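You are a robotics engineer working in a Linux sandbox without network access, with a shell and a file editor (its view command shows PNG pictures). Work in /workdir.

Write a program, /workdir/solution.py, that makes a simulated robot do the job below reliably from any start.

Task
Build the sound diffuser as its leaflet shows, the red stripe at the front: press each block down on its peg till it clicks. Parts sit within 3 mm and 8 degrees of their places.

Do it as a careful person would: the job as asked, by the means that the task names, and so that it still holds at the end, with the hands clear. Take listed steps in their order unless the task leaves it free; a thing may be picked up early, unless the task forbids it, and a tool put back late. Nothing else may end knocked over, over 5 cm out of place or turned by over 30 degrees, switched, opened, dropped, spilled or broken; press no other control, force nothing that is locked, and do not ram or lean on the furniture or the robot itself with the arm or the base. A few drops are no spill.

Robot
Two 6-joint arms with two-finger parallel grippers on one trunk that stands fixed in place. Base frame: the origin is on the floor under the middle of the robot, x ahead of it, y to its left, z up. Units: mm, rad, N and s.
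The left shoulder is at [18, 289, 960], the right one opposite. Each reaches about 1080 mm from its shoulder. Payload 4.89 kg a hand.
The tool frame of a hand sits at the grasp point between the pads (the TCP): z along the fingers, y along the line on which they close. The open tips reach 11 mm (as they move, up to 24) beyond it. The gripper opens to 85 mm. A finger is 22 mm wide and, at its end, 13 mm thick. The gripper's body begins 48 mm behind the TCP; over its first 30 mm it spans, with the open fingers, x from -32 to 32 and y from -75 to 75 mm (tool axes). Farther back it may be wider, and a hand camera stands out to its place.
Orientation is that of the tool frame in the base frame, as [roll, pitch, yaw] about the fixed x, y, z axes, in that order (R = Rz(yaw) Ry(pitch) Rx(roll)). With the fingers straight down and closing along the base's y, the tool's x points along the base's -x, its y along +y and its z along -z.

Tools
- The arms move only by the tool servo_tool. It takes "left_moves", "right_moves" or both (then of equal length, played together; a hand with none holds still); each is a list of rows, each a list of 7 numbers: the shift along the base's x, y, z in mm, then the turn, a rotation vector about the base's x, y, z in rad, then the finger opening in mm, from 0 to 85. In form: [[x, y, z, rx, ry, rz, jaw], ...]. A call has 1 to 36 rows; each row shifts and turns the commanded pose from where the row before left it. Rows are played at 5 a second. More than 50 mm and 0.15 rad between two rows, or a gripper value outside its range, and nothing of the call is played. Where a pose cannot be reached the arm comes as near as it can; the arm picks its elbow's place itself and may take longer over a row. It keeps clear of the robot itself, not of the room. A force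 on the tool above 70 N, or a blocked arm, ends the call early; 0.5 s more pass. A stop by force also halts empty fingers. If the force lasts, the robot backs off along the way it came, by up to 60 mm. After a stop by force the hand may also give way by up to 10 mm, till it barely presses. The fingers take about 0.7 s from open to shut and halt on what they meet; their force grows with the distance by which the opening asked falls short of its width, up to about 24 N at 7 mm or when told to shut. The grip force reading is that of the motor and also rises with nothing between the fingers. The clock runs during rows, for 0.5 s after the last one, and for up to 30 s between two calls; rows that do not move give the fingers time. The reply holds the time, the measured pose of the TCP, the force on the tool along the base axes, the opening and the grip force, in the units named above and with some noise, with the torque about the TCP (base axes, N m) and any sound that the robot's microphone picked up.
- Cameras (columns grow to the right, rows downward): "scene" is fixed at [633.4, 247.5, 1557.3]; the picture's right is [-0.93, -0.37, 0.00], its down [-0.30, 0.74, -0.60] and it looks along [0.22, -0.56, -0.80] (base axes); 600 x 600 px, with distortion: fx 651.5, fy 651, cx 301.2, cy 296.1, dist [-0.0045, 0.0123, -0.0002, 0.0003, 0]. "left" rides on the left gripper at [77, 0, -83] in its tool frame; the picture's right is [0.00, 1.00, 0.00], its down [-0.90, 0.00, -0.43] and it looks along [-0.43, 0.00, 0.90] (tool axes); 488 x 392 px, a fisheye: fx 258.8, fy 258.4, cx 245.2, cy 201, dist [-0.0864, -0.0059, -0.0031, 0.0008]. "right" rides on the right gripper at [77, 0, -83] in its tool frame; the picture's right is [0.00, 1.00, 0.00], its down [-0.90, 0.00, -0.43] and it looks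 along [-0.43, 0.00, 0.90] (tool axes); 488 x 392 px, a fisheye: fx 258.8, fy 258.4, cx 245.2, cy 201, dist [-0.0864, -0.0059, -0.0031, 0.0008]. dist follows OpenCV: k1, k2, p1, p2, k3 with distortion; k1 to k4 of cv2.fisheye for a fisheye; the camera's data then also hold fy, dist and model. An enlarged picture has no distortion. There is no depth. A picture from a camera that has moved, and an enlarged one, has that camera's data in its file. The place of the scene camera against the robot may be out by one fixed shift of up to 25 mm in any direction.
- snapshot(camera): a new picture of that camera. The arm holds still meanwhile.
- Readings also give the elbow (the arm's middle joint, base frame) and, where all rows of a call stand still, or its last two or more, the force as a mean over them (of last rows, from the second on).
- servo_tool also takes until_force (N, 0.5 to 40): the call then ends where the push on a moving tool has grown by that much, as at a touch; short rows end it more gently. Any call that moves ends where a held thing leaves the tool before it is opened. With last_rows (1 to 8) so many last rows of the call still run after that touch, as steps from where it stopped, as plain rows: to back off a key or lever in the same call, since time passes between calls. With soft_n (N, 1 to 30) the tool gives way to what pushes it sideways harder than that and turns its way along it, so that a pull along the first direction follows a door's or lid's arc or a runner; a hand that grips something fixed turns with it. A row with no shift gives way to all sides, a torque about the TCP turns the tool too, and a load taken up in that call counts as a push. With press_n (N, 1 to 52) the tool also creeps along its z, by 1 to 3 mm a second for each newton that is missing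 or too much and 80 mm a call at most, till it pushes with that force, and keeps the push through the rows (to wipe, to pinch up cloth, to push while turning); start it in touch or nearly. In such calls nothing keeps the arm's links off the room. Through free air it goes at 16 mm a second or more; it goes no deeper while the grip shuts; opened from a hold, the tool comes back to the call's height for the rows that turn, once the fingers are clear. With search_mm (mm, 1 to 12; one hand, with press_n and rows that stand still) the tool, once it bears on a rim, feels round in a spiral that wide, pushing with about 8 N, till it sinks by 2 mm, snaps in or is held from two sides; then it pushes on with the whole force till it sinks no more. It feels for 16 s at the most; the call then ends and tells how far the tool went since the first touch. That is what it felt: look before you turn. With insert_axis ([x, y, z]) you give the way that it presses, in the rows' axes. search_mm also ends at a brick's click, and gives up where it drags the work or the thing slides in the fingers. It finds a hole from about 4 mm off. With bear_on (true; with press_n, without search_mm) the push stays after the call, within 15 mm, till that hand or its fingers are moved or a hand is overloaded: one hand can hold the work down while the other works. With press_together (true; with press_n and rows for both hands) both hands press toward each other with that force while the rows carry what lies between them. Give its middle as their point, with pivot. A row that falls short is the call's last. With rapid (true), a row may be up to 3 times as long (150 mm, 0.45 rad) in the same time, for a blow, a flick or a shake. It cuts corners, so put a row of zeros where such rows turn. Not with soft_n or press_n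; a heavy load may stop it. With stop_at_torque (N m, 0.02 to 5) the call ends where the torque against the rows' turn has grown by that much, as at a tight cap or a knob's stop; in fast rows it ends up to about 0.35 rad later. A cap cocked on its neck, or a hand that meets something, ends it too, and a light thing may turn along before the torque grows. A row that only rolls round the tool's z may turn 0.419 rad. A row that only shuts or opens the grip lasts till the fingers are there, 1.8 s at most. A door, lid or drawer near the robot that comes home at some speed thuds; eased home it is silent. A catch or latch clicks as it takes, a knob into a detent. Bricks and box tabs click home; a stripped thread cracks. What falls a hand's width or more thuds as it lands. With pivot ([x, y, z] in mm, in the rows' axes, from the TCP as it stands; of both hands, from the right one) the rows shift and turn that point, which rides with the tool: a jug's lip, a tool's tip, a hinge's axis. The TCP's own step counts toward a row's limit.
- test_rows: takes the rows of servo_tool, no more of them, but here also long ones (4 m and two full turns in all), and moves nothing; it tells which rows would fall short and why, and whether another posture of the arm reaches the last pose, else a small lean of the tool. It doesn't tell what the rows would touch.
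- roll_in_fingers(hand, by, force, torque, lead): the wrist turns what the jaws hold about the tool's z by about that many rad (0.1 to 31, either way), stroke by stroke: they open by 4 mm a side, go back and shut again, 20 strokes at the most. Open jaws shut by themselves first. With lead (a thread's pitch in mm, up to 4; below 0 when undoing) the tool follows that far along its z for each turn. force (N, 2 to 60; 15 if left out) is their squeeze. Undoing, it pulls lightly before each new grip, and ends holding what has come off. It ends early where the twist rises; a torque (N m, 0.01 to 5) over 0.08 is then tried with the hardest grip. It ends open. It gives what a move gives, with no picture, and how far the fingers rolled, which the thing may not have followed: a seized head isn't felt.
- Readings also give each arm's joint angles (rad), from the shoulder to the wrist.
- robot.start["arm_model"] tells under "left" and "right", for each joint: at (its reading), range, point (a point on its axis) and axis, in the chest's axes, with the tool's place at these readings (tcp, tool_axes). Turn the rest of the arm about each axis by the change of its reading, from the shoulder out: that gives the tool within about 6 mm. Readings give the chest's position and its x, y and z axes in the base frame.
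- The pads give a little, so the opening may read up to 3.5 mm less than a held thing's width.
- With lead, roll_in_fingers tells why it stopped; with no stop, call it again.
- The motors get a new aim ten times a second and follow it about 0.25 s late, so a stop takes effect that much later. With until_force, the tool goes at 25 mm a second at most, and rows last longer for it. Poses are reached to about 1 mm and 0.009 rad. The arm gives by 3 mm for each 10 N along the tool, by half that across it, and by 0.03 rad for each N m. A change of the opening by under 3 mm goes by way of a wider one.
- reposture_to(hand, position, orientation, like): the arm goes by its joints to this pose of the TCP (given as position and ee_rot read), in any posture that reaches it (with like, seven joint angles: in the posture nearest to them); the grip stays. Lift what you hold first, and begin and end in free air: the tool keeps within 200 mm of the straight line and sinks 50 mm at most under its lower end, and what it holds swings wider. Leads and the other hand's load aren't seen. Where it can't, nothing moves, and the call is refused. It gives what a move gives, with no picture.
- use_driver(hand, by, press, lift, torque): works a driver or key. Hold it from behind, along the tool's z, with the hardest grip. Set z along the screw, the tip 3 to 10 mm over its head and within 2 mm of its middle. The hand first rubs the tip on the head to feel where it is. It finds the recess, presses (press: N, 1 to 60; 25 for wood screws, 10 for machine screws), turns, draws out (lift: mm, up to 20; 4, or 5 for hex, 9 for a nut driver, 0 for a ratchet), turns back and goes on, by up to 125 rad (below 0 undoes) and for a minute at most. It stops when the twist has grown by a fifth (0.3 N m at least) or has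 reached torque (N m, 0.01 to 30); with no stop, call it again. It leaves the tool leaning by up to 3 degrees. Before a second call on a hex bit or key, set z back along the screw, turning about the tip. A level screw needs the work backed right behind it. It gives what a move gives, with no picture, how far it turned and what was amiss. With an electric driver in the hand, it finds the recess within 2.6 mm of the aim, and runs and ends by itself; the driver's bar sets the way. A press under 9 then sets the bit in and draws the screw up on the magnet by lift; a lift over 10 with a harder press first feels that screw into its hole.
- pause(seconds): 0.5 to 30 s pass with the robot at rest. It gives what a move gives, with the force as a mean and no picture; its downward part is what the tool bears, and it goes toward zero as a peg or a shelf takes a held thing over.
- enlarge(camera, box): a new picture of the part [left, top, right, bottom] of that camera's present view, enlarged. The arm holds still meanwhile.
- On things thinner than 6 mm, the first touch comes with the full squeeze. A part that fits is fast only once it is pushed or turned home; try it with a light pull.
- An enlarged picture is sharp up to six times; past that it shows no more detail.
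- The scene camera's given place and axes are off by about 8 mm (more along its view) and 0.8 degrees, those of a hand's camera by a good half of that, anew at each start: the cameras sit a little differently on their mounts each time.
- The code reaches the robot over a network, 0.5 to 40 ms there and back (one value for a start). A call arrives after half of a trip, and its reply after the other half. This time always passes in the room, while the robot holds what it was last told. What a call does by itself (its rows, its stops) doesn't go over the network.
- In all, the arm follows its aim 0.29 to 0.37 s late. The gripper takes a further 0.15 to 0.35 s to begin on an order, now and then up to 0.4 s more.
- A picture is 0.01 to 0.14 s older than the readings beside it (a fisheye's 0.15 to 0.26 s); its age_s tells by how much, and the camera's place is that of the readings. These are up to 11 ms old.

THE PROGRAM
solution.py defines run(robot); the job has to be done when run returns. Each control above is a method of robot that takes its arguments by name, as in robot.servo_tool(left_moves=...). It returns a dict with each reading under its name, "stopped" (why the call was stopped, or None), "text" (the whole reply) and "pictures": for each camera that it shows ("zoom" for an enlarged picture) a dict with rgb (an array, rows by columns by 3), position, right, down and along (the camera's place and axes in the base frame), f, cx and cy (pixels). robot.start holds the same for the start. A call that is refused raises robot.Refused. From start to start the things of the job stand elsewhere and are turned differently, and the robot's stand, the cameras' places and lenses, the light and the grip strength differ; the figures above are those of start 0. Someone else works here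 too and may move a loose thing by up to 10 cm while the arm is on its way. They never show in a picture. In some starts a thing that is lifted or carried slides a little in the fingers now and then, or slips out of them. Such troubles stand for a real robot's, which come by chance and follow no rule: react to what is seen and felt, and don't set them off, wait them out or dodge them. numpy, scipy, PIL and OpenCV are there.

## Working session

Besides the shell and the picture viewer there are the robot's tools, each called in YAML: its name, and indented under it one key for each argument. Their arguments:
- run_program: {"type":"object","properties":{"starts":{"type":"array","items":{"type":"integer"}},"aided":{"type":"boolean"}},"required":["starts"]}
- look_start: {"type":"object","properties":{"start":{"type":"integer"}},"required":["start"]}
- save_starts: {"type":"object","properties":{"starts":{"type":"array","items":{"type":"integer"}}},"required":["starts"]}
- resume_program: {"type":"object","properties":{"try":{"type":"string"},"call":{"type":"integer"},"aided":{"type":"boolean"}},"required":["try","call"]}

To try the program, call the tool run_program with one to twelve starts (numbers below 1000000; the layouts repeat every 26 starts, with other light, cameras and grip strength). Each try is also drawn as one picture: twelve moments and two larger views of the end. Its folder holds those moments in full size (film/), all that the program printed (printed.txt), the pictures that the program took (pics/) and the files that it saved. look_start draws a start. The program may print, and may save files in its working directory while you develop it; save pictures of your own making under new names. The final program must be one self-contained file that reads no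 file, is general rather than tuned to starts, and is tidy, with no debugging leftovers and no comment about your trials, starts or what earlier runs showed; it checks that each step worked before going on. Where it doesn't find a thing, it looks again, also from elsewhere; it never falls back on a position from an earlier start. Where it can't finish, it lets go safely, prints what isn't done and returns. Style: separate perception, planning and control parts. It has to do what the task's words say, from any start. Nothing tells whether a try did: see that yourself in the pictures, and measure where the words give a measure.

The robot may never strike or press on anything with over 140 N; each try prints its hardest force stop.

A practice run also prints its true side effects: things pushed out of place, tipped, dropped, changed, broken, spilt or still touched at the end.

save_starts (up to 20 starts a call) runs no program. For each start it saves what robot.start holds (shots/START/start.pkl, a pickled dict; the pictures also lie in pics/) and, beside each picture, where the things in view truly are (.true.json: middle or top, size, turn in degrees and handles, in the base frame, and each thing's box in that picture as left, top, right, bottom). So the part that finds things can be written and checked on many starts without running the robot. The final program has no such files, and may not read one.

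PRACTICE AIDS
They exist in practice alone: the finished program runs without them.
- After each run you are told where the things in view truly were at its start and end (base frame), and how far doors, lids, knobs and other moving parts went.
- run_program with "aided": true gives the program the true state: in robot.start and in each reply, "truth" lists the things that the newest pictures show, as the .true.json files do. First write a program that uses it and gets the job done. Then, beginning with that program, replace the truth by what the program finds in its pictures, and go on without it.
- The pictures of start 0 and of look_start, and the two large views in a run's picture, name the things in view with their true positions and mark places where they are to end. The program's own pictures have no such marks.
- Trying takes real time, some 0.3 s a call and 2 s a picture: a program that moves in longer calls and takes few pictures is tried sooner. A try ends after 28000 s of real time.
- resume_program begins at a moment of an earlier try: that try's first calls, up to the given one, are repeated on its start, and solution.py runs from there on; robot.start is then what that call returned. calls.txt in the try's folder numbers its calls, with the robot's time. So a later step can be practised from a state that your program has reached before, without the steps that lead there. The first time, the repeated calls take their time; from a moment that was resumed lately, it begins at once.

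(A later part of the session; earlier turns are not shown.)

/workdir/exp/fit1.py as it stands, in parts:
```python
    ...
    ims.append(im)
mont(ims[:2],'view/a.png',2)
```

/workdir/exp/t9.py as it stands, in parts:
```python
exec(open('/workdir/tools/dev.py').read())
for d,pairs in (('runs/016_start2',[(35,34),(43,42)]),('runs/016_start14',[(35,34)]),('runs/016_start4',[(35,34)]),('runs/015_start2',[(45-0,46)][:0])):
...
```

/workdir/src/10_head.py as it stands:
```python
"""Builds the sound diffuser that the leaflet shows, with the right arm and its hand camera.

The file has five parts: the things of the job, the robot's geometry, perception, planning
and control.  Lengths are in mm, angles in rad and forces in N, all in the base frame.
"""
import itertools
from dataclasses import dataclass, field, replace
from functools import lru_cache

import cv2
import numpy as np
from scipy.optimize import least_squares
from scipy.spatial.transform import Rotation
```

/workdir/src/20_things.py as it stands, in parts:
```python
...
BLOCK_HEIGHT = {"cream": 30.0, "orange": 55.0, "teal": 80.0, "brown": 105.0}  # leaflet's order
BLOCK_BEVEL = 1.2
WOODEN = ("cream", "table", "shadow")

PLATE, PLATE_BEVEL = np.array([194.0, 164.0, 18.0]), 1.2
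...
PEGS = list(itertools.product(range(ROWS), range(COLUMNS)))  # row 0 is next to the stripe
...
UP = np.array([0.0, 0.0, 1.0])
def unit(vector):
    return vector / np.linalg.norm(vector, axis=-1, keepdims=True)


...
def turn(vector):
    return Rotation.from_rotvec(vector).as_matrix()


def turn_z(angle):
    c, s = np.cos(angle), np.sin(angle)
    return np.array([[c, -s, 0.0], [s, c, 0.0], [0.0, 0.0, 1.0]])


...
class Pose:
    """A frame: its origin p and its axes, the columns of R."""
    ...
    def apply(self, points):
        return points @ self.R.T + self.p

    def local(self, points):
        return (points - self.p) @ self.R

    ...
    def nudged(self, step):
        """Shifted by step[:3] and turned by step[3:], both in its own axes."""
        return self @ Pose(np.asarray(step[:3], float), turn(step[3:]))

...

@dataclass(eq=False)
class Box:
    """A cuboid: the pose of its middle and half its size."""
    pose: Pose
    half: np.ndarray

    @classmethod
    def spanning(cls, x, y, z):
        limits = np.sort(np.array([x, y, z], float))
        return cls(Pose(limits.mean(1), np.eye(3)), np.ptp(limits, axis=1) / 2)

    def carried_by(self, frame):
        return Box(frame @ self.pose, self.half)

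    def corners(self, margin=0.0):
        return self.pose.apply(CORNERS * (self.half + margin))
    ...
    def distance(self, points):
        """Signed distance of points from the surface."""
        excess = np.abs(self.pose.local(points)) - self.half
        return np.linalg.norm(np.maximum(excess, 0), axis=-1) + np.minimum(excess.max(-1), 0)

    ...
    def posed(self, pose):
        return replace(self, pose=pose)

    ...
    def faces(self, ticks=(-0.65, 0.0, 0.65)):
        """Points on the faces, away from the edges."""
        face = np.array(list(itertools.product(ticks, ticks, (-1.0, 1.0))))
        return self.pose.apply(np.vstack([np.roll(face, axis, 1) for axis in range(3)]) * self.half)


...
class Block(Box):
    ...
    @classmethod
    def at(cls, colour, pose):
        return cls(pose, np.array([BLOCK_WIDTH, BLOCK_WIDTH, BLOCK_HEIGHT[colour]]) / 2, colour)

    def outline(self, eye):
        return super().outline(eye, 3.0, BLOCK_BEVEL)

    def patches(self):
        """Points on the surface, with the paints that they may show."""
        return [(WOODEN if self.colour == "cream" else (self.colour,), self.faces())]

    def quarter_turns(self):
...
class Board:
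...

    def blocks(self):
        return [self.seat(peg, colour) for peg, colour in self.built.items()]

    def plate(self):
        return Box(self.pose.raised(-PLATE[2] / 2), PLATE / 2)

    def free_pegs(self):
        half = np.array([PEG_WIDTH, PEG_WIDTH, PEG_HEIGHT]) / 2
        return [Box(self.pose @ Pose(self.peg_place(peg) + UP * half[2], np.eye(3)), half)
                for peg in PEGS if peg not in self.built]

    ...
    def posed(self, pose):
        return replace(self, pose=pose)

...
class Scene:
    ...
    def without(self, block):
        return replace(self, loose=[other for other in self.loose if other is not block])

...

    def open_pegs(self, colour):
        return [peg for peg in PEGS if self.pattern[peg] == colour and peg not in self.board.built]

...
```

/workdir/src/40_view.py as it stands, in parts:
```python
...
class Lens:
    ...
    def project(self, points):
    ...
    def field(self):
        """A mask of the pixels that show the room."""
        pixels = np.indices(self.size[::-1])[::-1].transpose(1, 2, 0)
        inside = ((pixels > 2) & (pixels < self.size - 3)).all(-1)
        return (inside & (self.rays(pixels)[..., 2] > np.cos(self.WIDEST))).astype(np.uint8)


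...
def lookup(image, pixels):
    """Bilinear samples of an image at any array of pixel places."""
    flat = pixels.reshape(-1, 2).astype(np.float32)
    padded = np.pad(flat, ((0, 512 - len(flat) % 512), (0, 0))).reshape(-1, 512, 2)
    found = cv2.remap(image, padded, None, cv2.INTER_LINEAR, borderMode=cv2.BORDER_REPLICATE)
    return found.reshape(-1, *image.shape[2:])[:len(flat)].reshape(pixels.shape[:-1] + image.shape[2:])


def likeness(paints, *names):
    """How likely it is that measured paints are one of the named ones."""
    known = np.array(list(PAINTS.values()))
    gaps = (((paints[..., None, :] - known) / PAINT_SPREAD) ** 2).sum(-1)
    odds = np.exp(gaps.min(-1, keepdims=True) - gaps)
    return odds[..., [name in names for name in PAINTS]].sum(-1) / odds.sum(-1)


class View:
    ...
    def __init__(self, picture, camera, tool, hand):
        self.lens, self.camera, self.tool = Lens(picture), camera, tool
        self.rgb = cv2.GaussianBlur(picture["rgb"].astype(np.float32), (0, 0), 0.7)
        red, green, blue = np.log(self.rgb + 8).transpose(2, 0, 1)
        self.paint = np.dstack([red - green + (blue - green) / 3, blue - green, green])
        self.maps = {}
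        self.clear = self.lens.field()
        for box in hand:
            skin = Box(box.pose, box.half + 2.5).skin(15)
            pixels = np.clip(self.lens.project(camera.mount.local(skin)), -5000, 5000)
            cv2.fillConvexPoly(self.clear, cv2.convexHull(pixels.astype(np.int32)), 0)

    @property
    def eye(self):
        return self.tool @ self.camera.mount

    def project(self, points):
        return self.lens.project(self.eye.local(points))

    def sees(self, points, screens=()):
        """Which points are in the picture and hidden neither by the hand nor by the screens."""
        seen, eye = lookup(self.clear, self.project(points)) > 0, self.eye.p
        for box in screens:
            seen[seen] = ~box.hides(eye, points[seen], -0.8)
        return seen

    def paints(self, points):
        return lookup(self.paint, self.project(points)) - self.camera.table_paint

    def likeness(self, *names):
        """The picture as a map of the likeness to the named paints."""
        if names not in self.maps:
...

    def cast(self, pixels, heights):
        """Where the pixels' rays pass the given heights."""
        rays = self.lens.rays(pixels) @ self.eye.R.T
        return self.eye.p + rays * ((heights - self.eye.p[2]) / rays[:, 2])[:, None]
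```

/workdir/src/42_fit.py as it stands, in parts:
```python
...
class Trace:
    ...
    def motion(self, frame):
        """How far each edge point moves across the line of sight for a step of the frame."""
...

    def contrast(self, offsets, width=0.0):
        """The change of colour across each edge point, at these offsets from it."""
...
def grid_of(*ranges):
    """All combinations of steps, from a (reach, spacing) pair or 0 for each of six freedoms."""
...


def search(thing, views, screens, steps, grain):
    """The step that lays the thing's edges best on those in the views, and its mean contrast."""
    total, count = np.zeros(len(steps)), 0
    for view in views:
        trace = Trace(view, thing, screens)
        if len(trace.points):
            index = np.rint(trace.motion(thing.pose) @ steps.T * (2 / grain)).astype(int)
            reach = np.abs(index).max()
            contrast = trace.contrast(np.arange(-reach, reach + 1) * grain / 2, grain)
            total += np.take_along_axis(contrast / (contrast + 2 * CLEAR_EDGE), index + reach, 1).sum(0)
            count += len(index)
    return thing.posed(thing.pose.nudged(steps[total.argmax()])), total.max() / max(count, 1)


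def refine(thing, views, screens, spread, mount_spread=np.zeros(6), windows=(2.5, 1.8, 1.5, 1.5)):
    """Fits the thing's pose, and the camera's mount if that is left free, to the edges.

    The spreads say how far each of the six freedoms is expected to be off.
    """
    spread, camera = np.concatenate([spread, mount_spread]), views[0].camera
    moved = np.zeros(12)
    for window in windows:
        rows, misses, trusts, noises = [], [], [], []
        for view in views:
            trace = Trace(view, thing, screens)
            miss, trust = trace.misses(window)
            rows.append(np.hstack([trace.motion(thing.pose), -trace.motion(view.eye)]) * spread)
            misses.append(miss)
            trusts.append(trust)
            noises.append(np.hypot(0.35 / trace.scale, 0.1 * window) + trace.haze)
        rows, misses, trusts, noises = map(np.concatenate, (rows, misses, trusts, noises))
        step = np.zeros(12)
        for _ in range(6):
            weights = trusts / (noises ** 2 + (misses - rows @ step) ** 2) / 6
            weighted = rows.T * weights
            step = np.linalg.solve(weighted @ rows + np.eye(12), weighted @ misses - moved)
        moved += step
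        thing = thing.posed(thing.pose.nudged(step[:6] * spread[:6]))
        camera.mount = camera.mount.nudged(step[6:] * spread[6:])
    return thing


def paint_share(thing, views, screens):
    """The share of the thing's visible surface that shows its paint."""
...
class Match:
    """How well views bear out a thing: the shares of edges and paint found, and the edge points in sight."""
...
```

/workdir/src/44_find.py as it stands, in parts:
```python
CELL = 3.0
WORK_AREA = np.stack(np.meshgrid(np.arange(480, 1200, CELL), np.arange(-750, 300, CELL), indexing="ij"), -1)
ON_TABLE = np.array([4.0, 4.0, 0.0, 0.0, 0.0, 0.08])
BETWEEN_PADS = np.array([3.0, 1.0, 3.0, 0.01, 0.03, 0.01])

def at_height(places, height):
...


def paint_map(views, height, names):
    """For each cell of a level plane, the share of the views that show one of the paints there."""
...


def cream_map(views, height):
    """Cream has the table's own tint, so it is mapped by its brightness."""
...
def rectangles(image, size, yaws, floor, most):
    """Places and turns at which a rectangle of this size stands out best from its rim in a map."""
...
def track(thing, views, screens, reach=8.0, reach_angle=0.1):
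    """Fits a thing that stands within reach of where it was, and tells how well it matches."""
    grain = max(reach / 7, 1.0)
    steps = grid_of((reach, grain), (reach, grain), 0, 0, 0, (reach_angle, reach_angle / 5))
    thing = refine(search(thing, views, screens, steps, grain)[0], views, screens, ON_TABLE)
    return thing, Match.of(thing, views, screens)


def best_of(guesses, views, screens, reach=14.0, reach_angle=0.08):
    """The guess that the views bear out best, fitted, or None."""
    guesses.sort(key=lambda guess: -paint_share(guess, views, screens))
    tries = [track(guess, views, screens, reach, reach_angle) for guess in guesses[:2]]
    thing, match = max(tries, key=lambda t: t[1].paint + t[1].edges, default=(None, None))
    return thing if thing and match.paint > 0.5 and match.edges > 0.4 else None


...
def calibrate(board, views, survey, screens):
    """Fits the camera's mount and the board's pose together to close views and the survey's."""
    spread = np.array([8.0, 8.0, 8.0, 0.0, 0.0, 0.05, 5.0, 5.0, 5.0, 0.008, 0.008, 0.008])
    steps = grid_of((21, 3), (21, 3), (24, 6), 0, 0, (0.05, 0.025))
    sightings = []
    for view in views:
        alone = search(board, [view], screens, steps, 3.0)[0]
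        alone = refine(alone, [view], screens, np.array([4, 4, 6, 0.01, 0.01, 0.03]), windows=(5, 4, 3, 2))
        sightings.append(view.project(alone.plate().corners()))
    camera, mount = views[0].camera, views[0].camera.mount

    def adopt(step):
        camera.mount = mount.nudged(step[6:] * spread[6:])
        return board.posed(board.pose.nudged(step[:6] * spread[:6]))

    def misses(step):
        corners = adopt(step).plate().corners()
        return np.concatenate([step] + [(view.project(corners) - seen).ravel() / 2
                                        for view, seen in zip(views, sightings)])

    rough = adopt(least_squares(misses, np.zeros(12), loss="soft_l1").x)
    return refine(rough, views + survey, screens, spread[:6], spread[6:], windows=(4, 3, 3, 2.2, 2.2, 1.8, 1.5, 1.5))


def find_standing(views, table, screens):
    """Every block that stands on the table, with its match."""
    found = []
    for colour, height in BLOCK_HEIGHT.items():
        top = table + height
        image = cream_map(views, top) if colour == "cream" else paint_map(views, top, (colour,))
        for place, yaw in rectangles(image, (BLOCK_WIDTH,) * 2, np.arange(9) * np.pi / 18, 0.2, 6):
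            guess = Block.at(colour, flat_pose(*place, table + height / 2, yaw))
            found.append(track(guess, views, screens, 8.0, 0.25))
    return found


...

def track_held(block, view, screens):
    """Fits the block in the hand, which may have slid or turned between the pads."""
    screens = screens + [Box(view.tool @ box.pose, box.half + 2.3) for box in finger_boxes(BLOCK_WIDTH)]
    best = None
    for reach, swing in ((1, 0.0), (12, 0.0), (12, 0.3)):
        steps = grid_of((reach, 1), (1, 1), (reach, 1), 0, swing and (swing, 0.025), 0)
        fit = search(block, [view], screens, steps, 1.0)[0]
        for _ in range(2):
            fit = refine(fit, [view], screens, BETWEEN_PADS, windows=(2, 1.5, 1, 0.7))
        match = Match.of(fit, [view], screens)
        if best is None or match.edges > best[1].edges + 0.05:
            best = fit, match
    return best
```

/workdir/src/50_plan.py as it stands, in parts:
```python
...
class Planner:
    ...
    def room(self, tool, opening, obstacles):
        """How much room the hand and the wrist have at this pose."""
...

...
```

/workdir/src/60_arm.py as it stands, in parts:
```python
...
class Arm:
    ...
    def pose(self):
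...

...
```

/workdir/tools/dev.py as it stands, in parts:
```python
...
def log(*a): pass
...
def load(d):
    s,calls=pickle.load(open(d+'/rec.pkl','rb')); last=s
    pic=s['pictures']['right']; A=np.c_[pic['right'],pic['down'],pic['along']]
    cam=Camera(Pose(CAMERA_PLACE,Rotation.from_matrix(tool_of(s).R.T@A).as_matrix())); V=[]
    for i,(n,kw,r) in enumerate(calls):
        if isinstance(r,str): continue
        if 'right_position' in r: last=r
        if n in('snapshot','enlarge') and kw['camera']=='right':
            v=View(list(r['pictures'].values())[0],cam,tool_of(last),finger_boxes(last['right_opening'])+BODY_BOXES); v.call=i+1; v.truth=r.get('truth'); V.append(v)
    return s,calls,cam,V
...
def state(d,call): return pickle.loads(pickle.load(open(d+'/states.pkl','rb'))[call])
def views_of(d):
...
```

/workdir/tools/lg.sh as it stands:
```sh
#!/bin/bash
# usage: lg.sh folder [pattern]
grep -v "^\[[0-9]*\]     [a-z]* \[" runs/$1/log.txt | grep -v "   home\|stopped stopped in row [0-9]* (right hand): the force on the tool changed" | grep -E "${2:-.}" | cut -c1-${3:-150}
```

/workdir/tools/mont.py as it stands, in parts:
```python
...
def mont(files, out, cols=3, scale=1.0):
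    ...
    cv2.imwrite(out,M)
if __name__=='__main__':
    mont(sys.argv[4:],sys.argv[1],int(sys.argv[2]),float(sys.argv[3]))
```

```bash
cd /workdir; for n in 1 3 5 6 8 9; do echo == $n; tools/lg.sh 020_start$n "TROUBLE|LOOK|DROP|END|pop|rim|found" 110; done; tools/lg.sh 020_start6 TRUTH 700 | head -1; cat > exp/t10.py <<'EOF'
exec(open('/workdir/tools/dev.py').read())
ims=[]
for n in (1,3,5,6,8,9):
    d=f'runs/020_start{n}'; s,calls=pickle.load(open(d+'/rec.pkl','rb'))
    for line in open(d+'/log.txt'):
        if ' END' in line:
            c=int(line[1:line.index(']')]); z=[r for nm,kw,r in calls[c-9:c] if nm=='enlarge']
            if z: ims+=[cv2.resize(r['pictures']['zoom']['rgb'][...,::-1],(190,190),interpolation=cv2.INTER_AREA) for r in (z*4)[:4]]
mont(ims,'view/a.png',8)
EOF
python3 exp/t10.py
```

```text
== 1
[21] found 12 [785.51 125.7  777.69] [1034.35 -273.09  740.19] pattern
[30] DROP brown [ 782.1 -188.3  966.2]
[51] END brown
[61] DROP cream [ 742.2 -167.1  890.4]
[82] END cream
[92] DROP teal [ 766.5 -389.8  942.9]
[113] END teal
== 3
[21] found 12 [785.22  75.81 778.17] [ 954.77 -331.75  740.67] pattern
[75] DROP cream [ 804.2 -322.   889.4]
[96] END cream
[106] DROP brown [ 818.7 -396.6  970.7]
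[127] END brown
[137] DROP teal [ 816.  -438.1  942.5]
[158] END teal
== 5
[21] found 12 [834.54 125.76 777.59] [1088.18 -300.69  740.09] pattern
[139] DROP orange [ 914.9 -316.4  918.2]
[160] END orange
[170] DROP brown [ 926.3 -307.8  969.4]
[191] END brown
== 6
[21] found 10 [833.55  75.58 779.24] [1039.2  -408.04  741.74] pattern
[93] DROP teal [ 849.  -325.6  944. ]
[114] END teal
[124] DROP orange [ 757.  -398.2  920.2]
[145] END orange
== 8
[21] found 12 [784.71  76.22 777.43] [ 977.1  -269.45  739.93] pattern
[31] DROP teal [ 805.8 -331.4  942.1]
[52] END teal
[62] DROP orange [ 700.4 -395.1  916.4]
[83] END orange
[93] DROP brown [ 867.4 -429.5  965.9]
[114] END brown
== 9
[21] found 12 [785.3  126.32 778.45] [1001.58 -241.17  740.95] pattern
[31] DROP orange [ 748.7 -216.4  915. ]
[52] END orange
[62] DROP brown [ 795.  -346.7  966.7]
[83] END brown
[92] DROP teal [ 837.1 -374.3  945.2]
[113] END teal
[94] TRUTH [{'name': 'teal diffuser block', 'centre': [1026.0, -370.0, 776.0], 'size': [40.0, 40.0, 80.0], 'yaw': 165.0, 'tilt': 119, 'foot_top_z': [739.0, 813.0]}]
```

View /workdir/view/a.png

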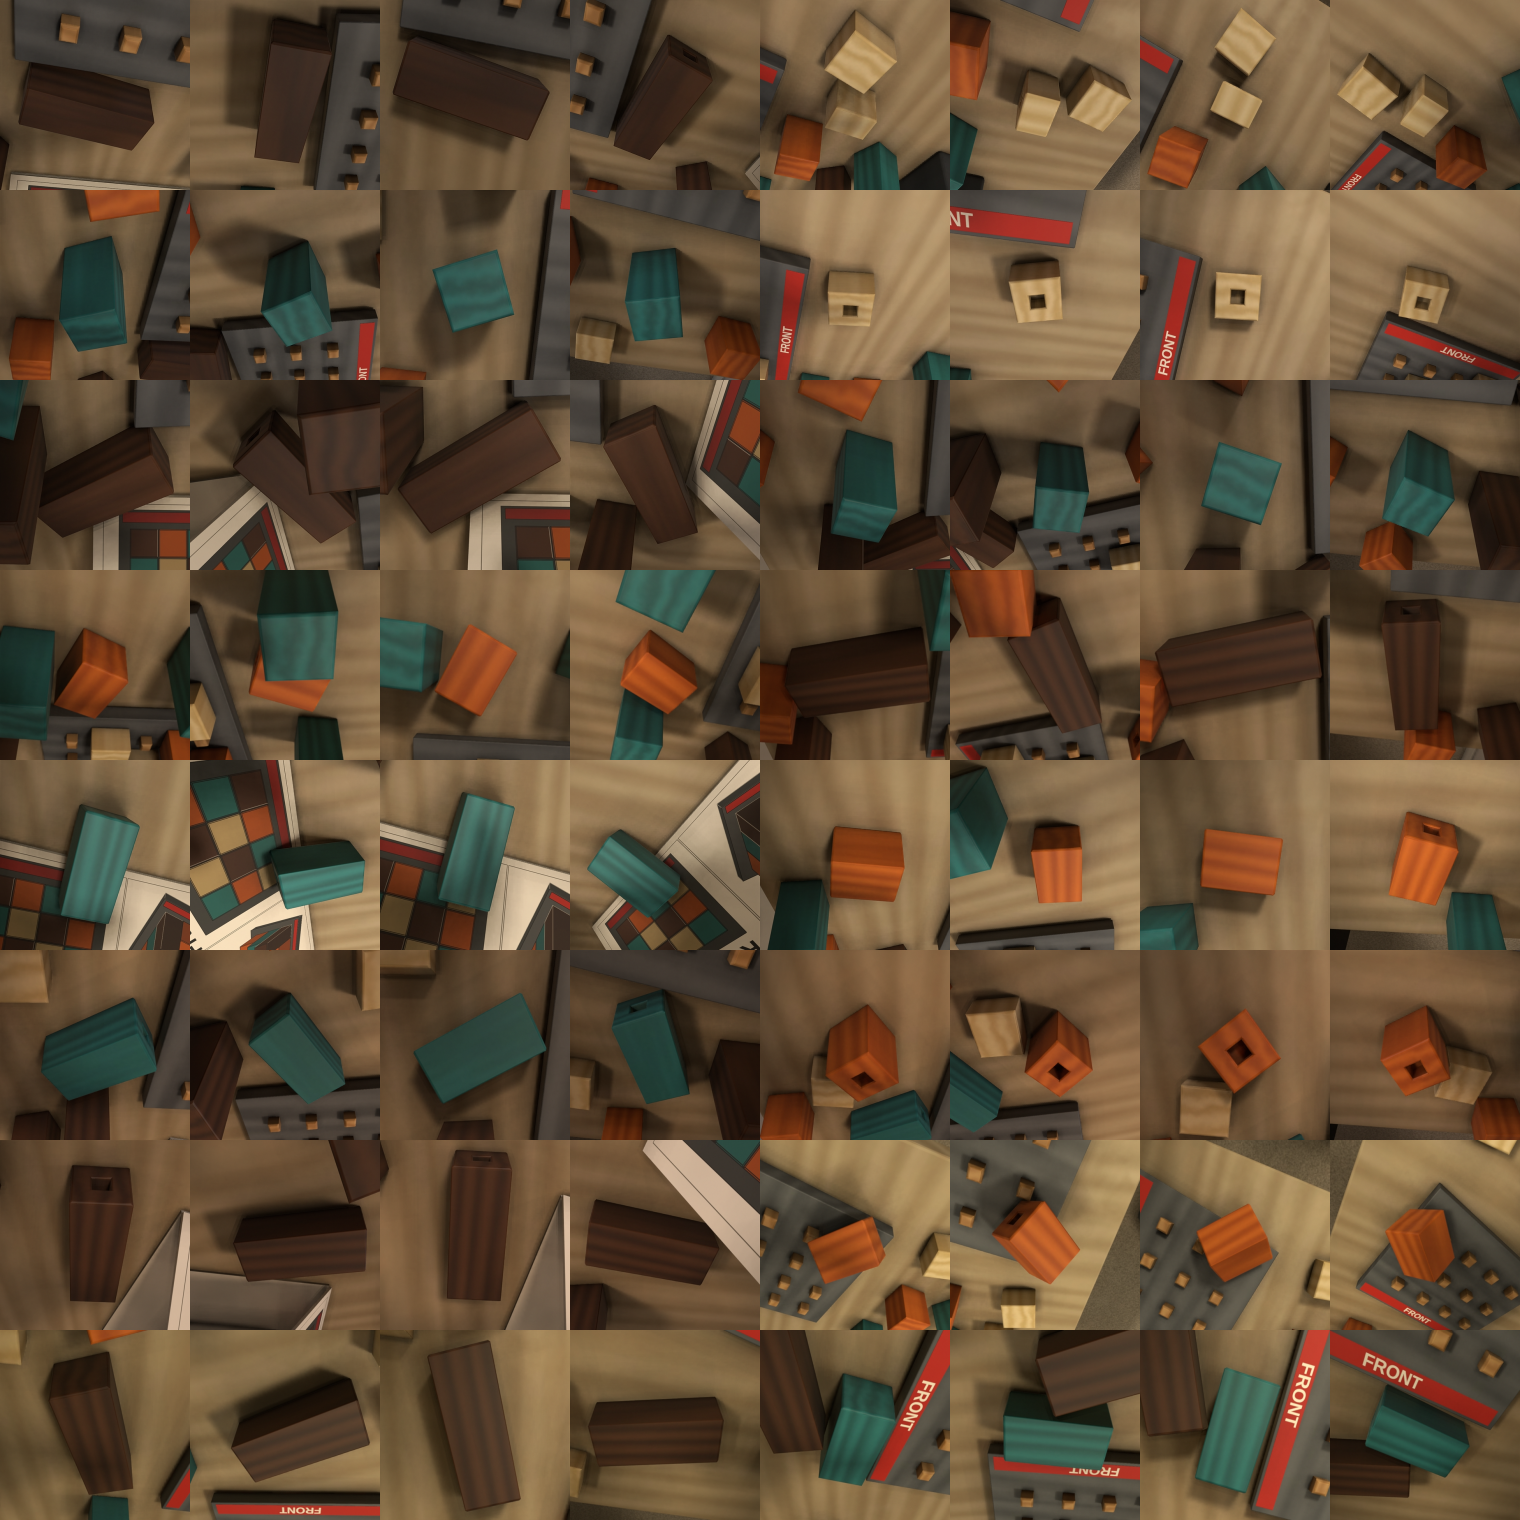

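```bash
cd /workdir && head -24 runs/020_start6/log.txt | cut -c1-120; P=runs/020_start6/pics; python3 tools/mont.py view/a.png 3 1.0 $(ls $P/0[01]*_right.png | sed -n 2,7p)
```

```text
[21] board [ 807.03 -312.25  759.74] 172.78711037691235 [ 75.69   3.42 -83.93] M(0.88 0.96 1756)
[21]     teal [847.74 -76.03 781.74] M(0.97 0.99 666)
[21]     orange [ 955.12 -255.99  769.24] M(0.97 0.94 702)
[21]     teal [ 833.23 -455.72  781.74] M(0.97 0.93 514)
[21]     orange [ 739.7  -466.99  769.24] M(0.97 0.91 288)
[21]     orange [ 888.64 -551.57  769.24] M(0.93 0.95 424)
[21]     brown [ 923.82 -459.52  794.24] M(0.86 0.94 774)
[21]     teal [ 923.7  -137.95  781.74] M(0.98 0.82 671)
[21]     cream [ 768.8  -533.39  756.74] M(0.86 0.97 168)
[21]     brown [939.83 -30.41 794.24] M(0.96 0.84 485)
[21]     brown [ 964.01 -533.21  794.24] M(0.92 0.85 537)
[21] found 10 [833.55  75.58 779.24] [1039.2  -408.04  741.74] pattern
[23] take cream [ 768.99 -532.91  756.74] [0.19 0.48 0.  ] M(0.96 0.99 78) lean 0.00 58.0 (2, 1)
[23]   others [M(0.93 1.00 112), M(1.00 0.90 48), M(0.98 1.00 89), M(0.92 0.95 159), M(0.96 0.86 151)]
[23]    home [-1.21  1.19  0.  ] [2.37 2.43 2.16]
[25]    home [ 0.69 -1.21  0.87] [2.37 2.44 0.16]
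[26]    home [-0.31 -0.31 -0.33] [-6.85 -8.09  0.14]
[29]   held [ 0.41 -0.09  0.79] [ -4.15 -13.85   1.18] M(0.82 0.88 59)
[31]   held [-0.2  -0.1  -7.43] [-12.59  14.85  -1.4 ] M(0.84 1.00 59)
[32]   board [-0.04 -0.03  0.  ] -0.9 M(0.90 0.89 362)
[34]   held [-0.11  0.01  0.18] [-0.57 -9.43  0.6 ] M(0.98 1.00 59)
[35]   board [0.3  0.36 0.  ] 0.6 M(0.94 0.88 312)
[35]    home [ 0.49  0.11 -4.64] [ 2.9  12.17  3.86]
[36]    home [-0.61 -0.79  0.56] [ 3.71  3.01 -5.15]
```

View /workdir/view/a.png

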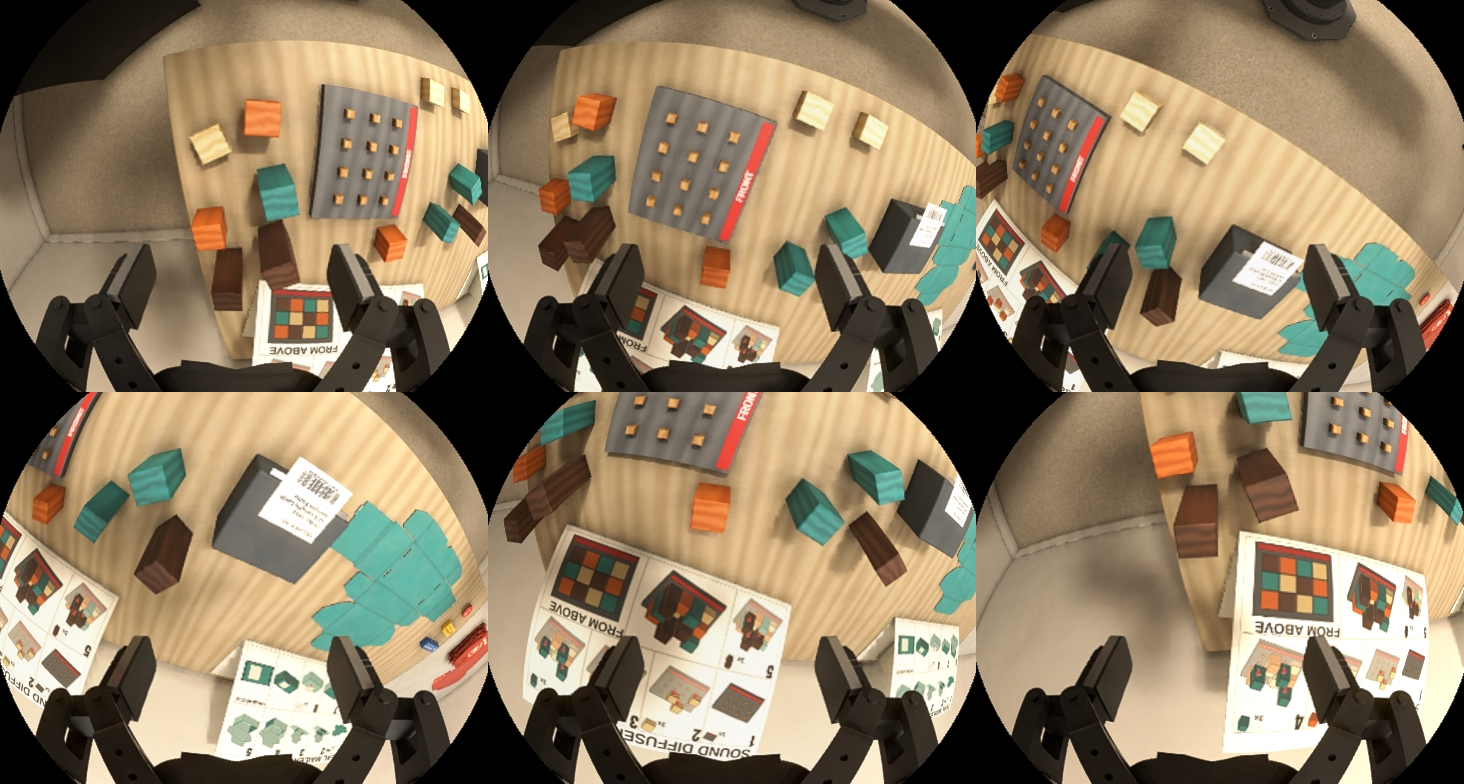

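```bash
cd /workdir && python3 - <<'EOF'
def sub(f,a,b):
    s=open(f).read(); assert s.count(a)==1,(f,a,s.count(a)); open(f,'w').write(s.replace(a,b))
sub('src/20_things.py','''BLOCK_BEVEL = 1.2
WOODEN = ("cream", "table", "shadow")
''','''BLOCK_BEVEL = 1.2
WOODEN = ("cream", "table", "shadow", "white")  # the paints that cream shows, by the light on it
''')
sub('src/20_things.py','''        return [(WOODEN if self.colour == "cream" else (self.colour,), self.faces())]
''','''        return [(paints_of(self.colour), self.faces())]
''')
sub('src/20_things.py','''@dataclass(eq=False)
class Block(Box):''','''def paints_of(colour):
    return WOODEN if colour == "cream" else (colour,)


@dataclass(eq=False)
class Block(Box):''')
sub('src/20_things.py','''    def outline(self, eye):
        return super().outline(eye, 3.0, BLOCK_BEVEL)
''','''    def resting(self, place, yaw, tilt):
        """The block standing (tilt 0) or lying (a quarter turn) on a place."""
        axes = turn_z(yaw) @ turn([0.0, tilt, 0.0])
        return self.posed(Pose(place + UP * (np.abs(axes[2]) @ self.half), axes))

    def flipped(self):
        return self.posed(self.pose.nudged([0, 0, 0, 0, np.pi, 0]))

    def outline(self, eye):
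        return super().outline(eye, 3.0, BLOCK_BEVEL)
''')
sub('src/20_things.py','''    def at(cls, colour, pose):''','''    def at(cls, colour, pose=Pose(np.zeros(3), np.eye(3))):''')
sub('src/20_things.py','''    def open_pegs(self, colour):''','''    def blocks(self):
        return self.loose + self.board.blocks()

    def lacks(self, colour):
        """How many blocks of a colour are not accounted for."""
        return len(PEGS) // len(BLOCK_HEIGHT) - sum(block.colour == colour for block in self.blocks())

    def open_pegs(self, colour):''')
sub('src/40_view.py','''        self.maps = {}
        self.clear = self.lens.field()
        for box in hand:
            skin = Box(box.pose, box.half + 2.5).skin(15)
            pixels = np.clip(self.lens.project(camera.mount.local(skin)), -5000, 5000)
            cv2.fillConvexPoly(self.clear, cv2.convexHull(pixels.astype(np.int32)), 0)
''','''        self.maps = {}
        self.clear = self.lens.field() * (1 - self.cover([box.carried_by(tool) for box in hand]))
''')
sub('src/40_view.py','''    def sees(self, points, screens=()):''','''    def cover(self, boxes, margin=2.5):
        """A mask of the pixels that the cuboids take up."""
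        mask = np.zeros(self.rgb.shape[:2], np.uint8)
        for box in boxes:
            pixels = np.clip(self.project(Box(box.pose, box.half + margin).skin(15)), -5000, 5000)
            cv2.fillConvexPoly(mask, cv2.convexHull(pixels.astype(np.int32)), 1)
        return mask

    def sees(self, points, screens=()):''')
s=open('src/40_view.py').read(); s=s[:s.index('\n    def cast(')]+'\n\n'; open('src/40_view.py','w').write(s)
s=open('src/44_find.py').read()
a=s.index('def find_standing'); b=s.index('def track_held')
s=s[:a]+'''def find_resting(views, scene):
    """Every block that seems to stand or lie on the table, with its match."""
    found, table = [], scene.board.table
    for colour, tilt in itertools.product(filter(scene.lacks, BLOCK_HEIGHT), (0.0, np.pi / 2)):
        model = Block.at(colour).resting(UP * table, 0.0, tilt)
        size = 2 * np.abs(model.pose.R[:2]) @ model.half
        image = cream_map(views, model.top) if colour == "cream" else paint_map(views, model.top, (colour,))
        for place, yaw in rectangles(image, size, np.arange(18 if tilt else 9) * np.pi / 18, 0.12, 12):
            guess = model.resting(np.append(place, table), yaw, tilt)
            if not overlap(guess, scene.solids(), 8.0) and paint_share(guess, views, scene.solids()) > 0.35:
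                found.append(track(guess, views, scene.solids(), 8.0, 0.25))
    return found


def overlap(box, others, depth=3.0):
    return any((other.distance(box.skin(10)) < -depth).any() for other in others)


def add_resting_blocks(scene, views):
    """Adds to the scene the blocks on the table that the views bear out, none inside another."""
    chosen = []
    for block, match in sorted(find_resting(views, scene), key=lambda found: -found[1].merit):
        if match.edges > 0.5 and match.paint > 0.4 and not overlap(block, chosen + scene.solids()):
            chosen.append(block)
    solids = scene.solids()
    for block in chosen:
        block, match = track(block, views, [other for other in chosen if other is not block] + solids, 3.0, 0.05)
        log("   ", block.colour, block.pose.p, "%.0f" % block.pose.R[2, 2], match)
        if match.sure and scene.lacks(block.colour):
            scene.loose.append(block)


def socket_depth(block, views, screens):
    """How much darker the middle of the block's socket end shows than its rim; None if out of sight."""
    face = np.array(list(itertools.product(np.linspace(-15, 15, 11), np.linspace(-15, 15, 11), [-block.half[2]])))
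    inner, rim = np.abs(face[:, :2]).max(1) < 7, np.abs(face[:, :2]).max(1) > 10
    points, depths, weights = block.pose.apply(face), [], []
    for view in views:
        seen, light = view.sees(points, [block, *screens]), view.paints(points)[:, 2]
        facing = unit(view.eye.p - points.mean(0)) @ -block.pose.R[:, 2]
        if facing > 0.25 and seen[inner].all() and seen[rim].mean() > 0.6:
            depths.append(np.percentile(light[rim & seen], 20) - np.percentile(light[inner], 15))
            weights.append(facing * np.ptp(view.project(points), axis=0).prod())
    return np.average(depths, weights=weights) if depths else None


def stray_signs(view, colour, scene):
    """For each pixel, how much it speaks for or against a block that the scene does not have."""
    alike = [block for block in scene.blocks() if block.colour == colour]
    if colour == "cream":
        telling = view.cover(scene.solids(), -1.0) * (1 - view.cover(alike + scene.board.free_pegs()))
    else:
        telling = 1 - view.cover(alike + scene.fixtures)
    like = view.likeness(*paints_of(colour))
    signs = like * (0.15 + 0.85 * telling) - (1 - like) * (1 - 0.7 * view.cover(scene.blocks()))
    return (signs * view.clear).astype(np.float32)


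def stray_volume(points, views, colour, scene):
    """The views' signs of a stray block, added up at points in the room."""
    total = sum(lookup(stray_signs(view, colour, scene), view.project(points)) for view in views)
    for box in scene.solids():
        total[box.distance(points) < -1] = -len(views)
    return np.where(points[..., 2] < scene.board.table, -len(views), total)


def stray_places(views, colour, scene):
    """The likeliest places of a block that lies on or against something."""
    heights = scene.board.table + np.arange(3.0, 150.0, 2 * CELL)
    points = np.stack([at_height(WORK_AREA[::2, ::2], height) for height in heights], 2)
    total = stray_volume(points, views, colour, scene).clip(0)
    total = uniform_filter(total, 5) - uniform_filter(total, (15, 15, 5))
    places = []
    for _ in range(3):
        places.append(points[np.unravel_index(total.argmax(), total.shape)])
        total[np.linalg.norm(points - places[-1], axis=-1) < 70] = -np.inf
    return places


def fit_stray(place, views, colour, scene):
    """The best fit of a block in any attitude near a place, with its match."""
    ticks = np.arange(-96.0, 97.0, CELL)
    total = stray_volume(place + np.stack(np.meshgrid(ticks, ticks, ticks, indexing="ij"), -1), views, colour, scene)
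    model, random, fits = Block.at(colour), np.random.default_rng(0), []
    body = np.vstack([model.skin(10) * 0.92, model.skin(20) * 0.5])

    def filling(shifts, turns):
        cells = (body @ turns.as_matrix().transpose(0, 2, 1) + shifts[:, None] - ticks[0]) / CELL
        return total[tuple(np.rint(cells).astype(int).clip(0, len(ticks) - 1).T)].sum(0)

    for _ in range(10):
        shifts, turns = random.normal(0, 12, (300, 3)), Rotation.from_quat(random.normal(size=(300, 4)))
        for spread in np.geomspace(8.0, 1.0, 8):
            best = filling(shifts, turns).argmax()
            shifts = shifts[best] + random.normal(0, spread, (300, 3))
            turns = Rotation.from_rotvec(random.normal(0, spread / 30, (300, 3))) * turns[best]
        best = filling(shifts, turns).argmax()
        fits.append(settle(model.posed(Pose(place + shifts[best], turns[best].as_matrix())), views, scene.solids()))
    return max(fits, key=lambda fit: fit[1].merit)


def settle(block, views, screens):
    """Fits a block that may be off in all six freedoms, and tells how well it matches."""
    for window in (6.0, 4.0, 2.5):
        block = refine(block, views, screens, ANYHOW, windows=(window, window, 0.6 * window))
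    return block, Match.of(block, views, screens)


'''+s[b:]
open('src/44_find.py','w').write(s)
sub('src/44_find.py','''BETWEEN_PADS =''','''ANYHOW = np.array([4.0, 4.0, 4.0, 0.15, 0.15, 0.15])
BETWEEN_PADS =''')
sub('src/44_find.py','''    grain = max(reach / 7, 1.0)
    steps = grid_of((reach, grain), (reach, grain), 0, 0, 0, (reach_angle, reach_angle / 5))
    thing = refine(search(thing, views, screens, steps, grain)[0], views, screens, ON_TABLE)
''','''    grain = max(reach / 7, 1.0)
    steps = grid_of((reach, grain), (reach, grain), 0, 0, 0, (reach_angle, reach_angle / 5))
    thing = refine(search(thing, views, screens, steps, grain), views, screens, ON_TABLE)
''')
sub('src/44_find.py','"""Fits a thing that stands within reach','"""Fits a thing that rests within reach')
s=open('src/44_find.py').read()
s=s.replace('steps, 3.0)[0]','steps, 3.0)').replace('steps, 1.0)[0]','steps, 1.0)').replace('key=lambda t: t[1].paint + t[1].edges','key=lambda fit: fit[1].merit')
open('src/44_find.py','w').write(s)
# steps are taken in a level frame at the thing's middle, unless other axes are given
sub('src/42_fit.py','''def search(thing, views, screens, steps, grain):
    """The step that lays the thing's edges best on those in the views, and its mean contrast."""
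    total, count = np.zeros(len(steps)), 0
''','''def stepped(thing, axes, step):
    """The thing, shifted by step[:3] and turned about its origin by step[3:], both in these axes."""
    return thing.posed(Pose(thing.pose.p + axes @ step[:3], turn(axes @ step[3:]) @ thing.pose.R))


def search(thing, views, screens, steps, grain, axes=np.eye(3)):
    """The thing, moved by the step that lays its edges best on those in the views."""
    total = np.zeros(len(steps))
''')
sub('src/42_fit.py','trace.motion(thing.pose) @ steps.T','trace.motion(Pose(thing.pose.p, axes)) @ steps.T')
sub('src/42_fit.py','''            count += len(index)
    return thing.posed(thing.pose.nudged(steps[total.argmax()])), total.max() / max(count, 1)
''','''    return stepped(thing, axes, steps[total.argmax()]) if total.any() else thing
''')
sub('src/42_fit.py','def refine(thing, views, screens, spread, mount_spread=np.zeros(6), windows=(2.5, 1.8, 1.5, 1.5)):','def refine(thing, views, screens, spread, mount_spread=np.zeros(6), windows=(2.5, 1.8, 1.5, 1.5), axes=np.eye(3)):')
sub('src/42_fit.py','[trace.motion(thing.pose), -trace','[trace.motion(Pose(thing.pose.p, axes)), -trace')
sub('src/42_fit.py','thing = thing.posed(thing.pose.nudged(step[:6] * spread[:6]))','thing = stepped(thing, axes, step[:6] * spread[:6])')
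sub('src/42_fit.py','''    @classmethod
    def of(cls''','''    @property
    def merit(self):
        return self.edges * self.paint

    @property
    def sure(self):
        return self.edges > 0.66 and self.paint > 0.55 and self.sight > 40

    @classmethod
    def of(cls''')
sub('src/44_find.py','steps, 1.0)','steps, 1.0, block.pose.R)')
sub('src/44_find.py','windows=(2, 1.5, 1, 0.7))','windows=(2, 1.5, 1, 0.7), axes=block.pose.R)')
sub('src/10_head.py','from scipy.optimize','from scipy.ndimage import uniform_filter\nfrom scipy.optimize')
EOF
cat > exp/t11.py <<'EOF'
exec(open('/workdir/tools/dev.py').read())
import re
def cases(n):
    d=f'runs/020_start{n}'; s,calls,V=views_of(d); out=[(21,None)]
    out+=[(int(l[1:l.index(']')]),l.split()[-1]) for l in open(d+'/log.txt') if ' END' in l]
    for c,colour in out:
        sc=state(d,c if colour else 22)[0]['scene']
        vs=[v for k,v in V.items() if c-21<k<=c]; sv=[v for v in vs if v.lens.fisheye is not None][-6:]; zs=[v for v in vs if v.lens.fisheye is None]
        T={(t['name'],tuple(t['centre'])):t for nm,kw,r in calls[c-20:c] for t in r.get('truth',[]) if 'block' in t['name']}
        yield d,c,colour,sc,sv,zs,list(T.values())
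if __name__=='__main__':
  LOG=[]
  def log(*a): LOG.append(a)
  for n in map(int,sys.argv[1:]):
    for d,c,colour,sc,sv,zs,T in cases(n):
        sc.loose=[]; LOG.clear(); t0=time.time(); add_resting_blocks(sc,sv); t1=time.time()
        print(n,c,colour,'found',len(sc.blocks()),'%.0fs'%(t1-t0),'worst',min((a[-1] for a in LOG if a[-1].sure),key=lambda m:m.merit),'rejected',[(a[1],a[-1]) for a in LOG if not a[-1].sure][:4])
        for b in sc.loose:
            t=min((t for t in T if t['name'].startswith(b.colour)),key=lambda t:np.linalg.norm(b.pose.p-t['centre'])); e=np.linalg.norm(b.pose.p-t['centre'])
            f=lambda x:'-' if x is None else '%.2f'%x
            o=sc.without(b).solids()
            dd=[f(socket_depth(k,vv,o)) for vv in (sv,zs) for k in (b,b.flipped())]
            if e>3.5 or t.get('tilt',0)>5 or not b.upright or (dd[1]!='-' and float(dd[1])>.08): print('     ',b.colour,b.pose.p,'err %.1f'%e,'tilt',t.get('tilt',0),'R22 %.0f'%b.pose.R[2,2],dd)
EOF
(python3 exp/t11.py 1 3 5 > /tmp/a.txt 2>&1 &  python3 exp/t11.py 6 8 9 > /tmp/b.txt 2>&1; wait); cat /tmp/a.txt /tmp/b.txt
```

```text
1 21 None found 12 37s worst M(0.96 0.81 450) rejected [('cream', M(0.54 0.94 245)), ('cream', M(0.57 0.88 198)), ('cream', M(0.47 0.94 258)), ('teal', M(0.54 0.83 209))]
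1 51 brown found 12 35s worst M(0.95 0.79 448) rejected [('cream', M(0.50 0.94 207)), ('cream', M(0.47 0.95 266)), ('cream', M(0.52 0.90 238)), ('teal', M(0.54 0.83 207))]
      brown [ 889.97 -283.97  760.19] err 0.2 tilt 90 R22 0 ['-0.17', '0.53', '-0.08', '0.58']
1 82 cream found 12 38s worst M(0.96 0.78 450) rejected [('cream', M(0.51 0.94 263)), ('cream', M(0.49 0.93 318)), ('cream', M(0.50 0.93 185)), ('cream', M(0.57 0.89 208))]
      cream [708.15 -76.41 760.19] err 1.0 tilt 90 R22 0 ['-', '-', '-0.07', '-']
      brown [ 890.22 -284.18  760.19] err 0.3 tilt 90 R22 0 ['-0.11', '0.55', '-', '-']
1 113 teal found 12 36s worst M(0.94 0.85 450) rejected [('cream', M(0.51 0.96 252)), ('cream', M(0.53 0.94 202)), ('cream', M(0.54 0.94 209)), ('cream', M(0.50 0.87 243))]
      cream [707.97 -76.37 760.19] err 1.1 tilt 90 R22 0 ['-', '-', '-', '-']
      brown [ 890.07 -283.79  760.19] err 0.3 tilt 90 R22 0 ['-0.16', '0.56', '-0.15', '-']
3 21 None found 12 36s worst M(0.92 0.89 505) rejected [('cream', M(0.59 0.95 247)), ('cream', M(0.54 0.88 180)), ('cream', M(0.62 0.83 225)), ('teal', M(0.51 0.42 311))]
3 96 cream found 12 33s worst M(0.91 0.88 718) rejected [('cream', M(0.64 0.85 232)), ('cream', M(0.56 0.94 245)), ('cream', M(0.53 0.89 184)), ('cream', M(0.53 0.91 425))]
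      cream [ 699.07 -190.98  755.67] err 1.2 tilt 180 R22 1 ['-', '0.92', '-', '1.24']
3 127 brown found 12 35s worst M(0.73 0.69 122) rejected [('cream', M(0.60 0.89 228)), ('cream', M(0.51 0.96 377)), ('cream', M(0.55 0.60 222)), ('brown', M(0.51 0.38 218))]
      brown [ 928.93 -409.53  760.67] err 0.8 tilt 90 R22 0 ['-', '-0.11', '-', '-0.07']
      cream [ 698.55 -190.82  755.67] err 1.4 tilt 180 R22 1 ['-', '0.91', '-', '-']
3 158 teal found 12 39s worst M(0.72 0.82 171) rejected [('cream', M(0.57 0.88 168)), ('cream', M(0.51 0.98 279)), ('cream', M(0.50 0.95 275)), ('cream', M(0.52 0.90 408))]
      brown [ 929.06 -409.92  760.67] err 0.7 tilt 90 R22 0 ['-', '-0.09', '-', '-']
      cream [ 699.12 -191.18  755.67] err 1.1 tilt 180 R22 1 ['-', '0.89', '-', '-']
5 21 None found 12 34s worst M(0.95 0.76 567) rejected [('cream', M(0.58 0.92 233)), ('cream', M(0.55 0.85 190)), ('brown', M(0.66 0.40 436))]
5 160 orange found 12 25s worst M(0.92 0.74 646) rejected [('brown', M(0.60 0.40 450))]
      orange [ 811.5  -317.59  760.09] err 0.8 tilt 90 R22 0 ['-', '-0.02', '-', '-0.02']
5 191 brown found 12 22s worst M(0.95 0.74 563) rejected []
      brown [ 901.39 -425.52  760.09] err 0.7 tilt 90 R22 0 ['-', '0.12', '-', '0.09']
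      orange [ 811.35 -317.7   760.09] err 0.8 tilt 90 R22 0 ['-', '0.00', '-', '-']
6 21 None found 12 37s worst M(0.70 0.82 181) rejected [('cream', M(0.54 0.96 46)), ('cream', M(0.54 0.96 274)), ('cream', M(0.51 0.92 122)), ('brown', M(0.56 0.46 260))]
6 114 teal found 10 35s worst M(0.66 0.93 43) rejected [('cream', M(0.50 0.93 116)), ('teal', M(0.62 0.86 442)), ('cream', M(0.64 0.81 279)), ('cream', M(0.53 0.85 236))]
6 145 orange found 10 35s worst M(0.72 0.81 169) rejected [('cream', M(0.55 0.97 236)), ('teal', M(0.65 0.85 434)), ('cream', M(0.54 0.93 121)), ('cream', M(0.55 0.94 87))]
      orange [ 739.49 -480.17  761.74] err 2.0 tilt 90 R22 0 ['-', '0.60', '0.02', '0.68']
8 21 None found 12 31s worst M(0.95 0.82 593) rejected [('cream', M(0.53 0.93 240)), ('cream', M(0.57 0.89 233)), ('cream', M(0.53 0.79 336)), ('cream', M(0.57 0.64 214))]
8 52 teal found 12 33s worst M(0.89 0.86 261) rejected [('cream', M(0.58 0.92 232)), ('cream', M(0.42 0.91 165)), ('cream', M(0.53 0.75 289))]
      teal [ 792.97 -437.27  759.93] err 1.3 tilt 90 R22 0 ['-', '0.17', '-0.01', '-0.02']
8 83 orange found 12 31s worst M(0.97 0.83 454) rejected [('cream', M(0.54 0.92 236)), ('cream', M(0.55 0.90 242)), ('cream', M(0.57 0.86 160)), ('cream', M(0.59 0.70 231))]
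      orange [ 678.64 -460.14  767.43] err 1.0 tilt 180 R22 1 ['-', '1.28', '-', '1.38']
      teal [ 793.45 -437.31  759.93] err 0.9 tilt 90 R22 0 ['-', '0.19', '-', '-']
8 114 brown found 12 33s worst M(0.84 0.92 200) rejected [('cream', M(0.50 0.96 258)), ('cream', M(0.50 0.91 249)), ('cream', M(0.66 0.80 224)), ('brown', M(0.57 0.45 159))]
      orange [ 678.34 -459.52  767.43] err 1.7 tilt 180 R22 1 ['-', '1.41', '-', '-']
      teal [ 793.   -436.59  759.93] err 1.7 tilt 90 R22 0 ['-', '0.22', '-', '-']
      brown [ 971.84 -416.23  759.93] err 0.8 tilt 90 R22 0 ['0.27', '-', '0.28', '-']
9 21 None found 12 33s worst M(0.97 0.66 518) rejected [('cream', M(0.51 0.94 199)), ('cream', M(0.46 0.95 175)), ('cream', M(0.56 0.87 148)), ('cream', M(0.59 0.78 231))]
9 52 orange found 11 33s worst M(0.97 0.69 524) rejected [('cream', M(0.54 0.93 200)), ('cream', M(0.60 0.78 228)), ('teal', M(0.50 0.70 186))]
9 83 brown found 11 34s worst M(0.98 0.67 534) rejected [('cream', M(0.57 0.94 209)), ('cream', M(0.56 0.95 197)), ('cream', M(0.59 0.77 228)), ('teal', M(0.56 0.69 189))]
      brown [ 718.16 -411.89  760.95] err 1.5 tilt 90 R22 0 ['-', '-', '0.01', '-']
9 113 teal found 11 30s worst M(0.87 0.67 556) rejected [('cream', M(0.55 0.93 204)), ('cream', M(0.52 0.94 210)), ('cream', M(0.60 0.82 230)), ('teal', M(0.48 0.70 187))]
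      teal [ 763.82 -360.44  760.95] err 1.1 tilt 90 R22 0 ['-', '-0.03', '-', '-0.03']
      brown [ 716.34 -414.37  760.95] err 1.3 tilt 90 R22 0 ['-', '-', '-', '-']
```

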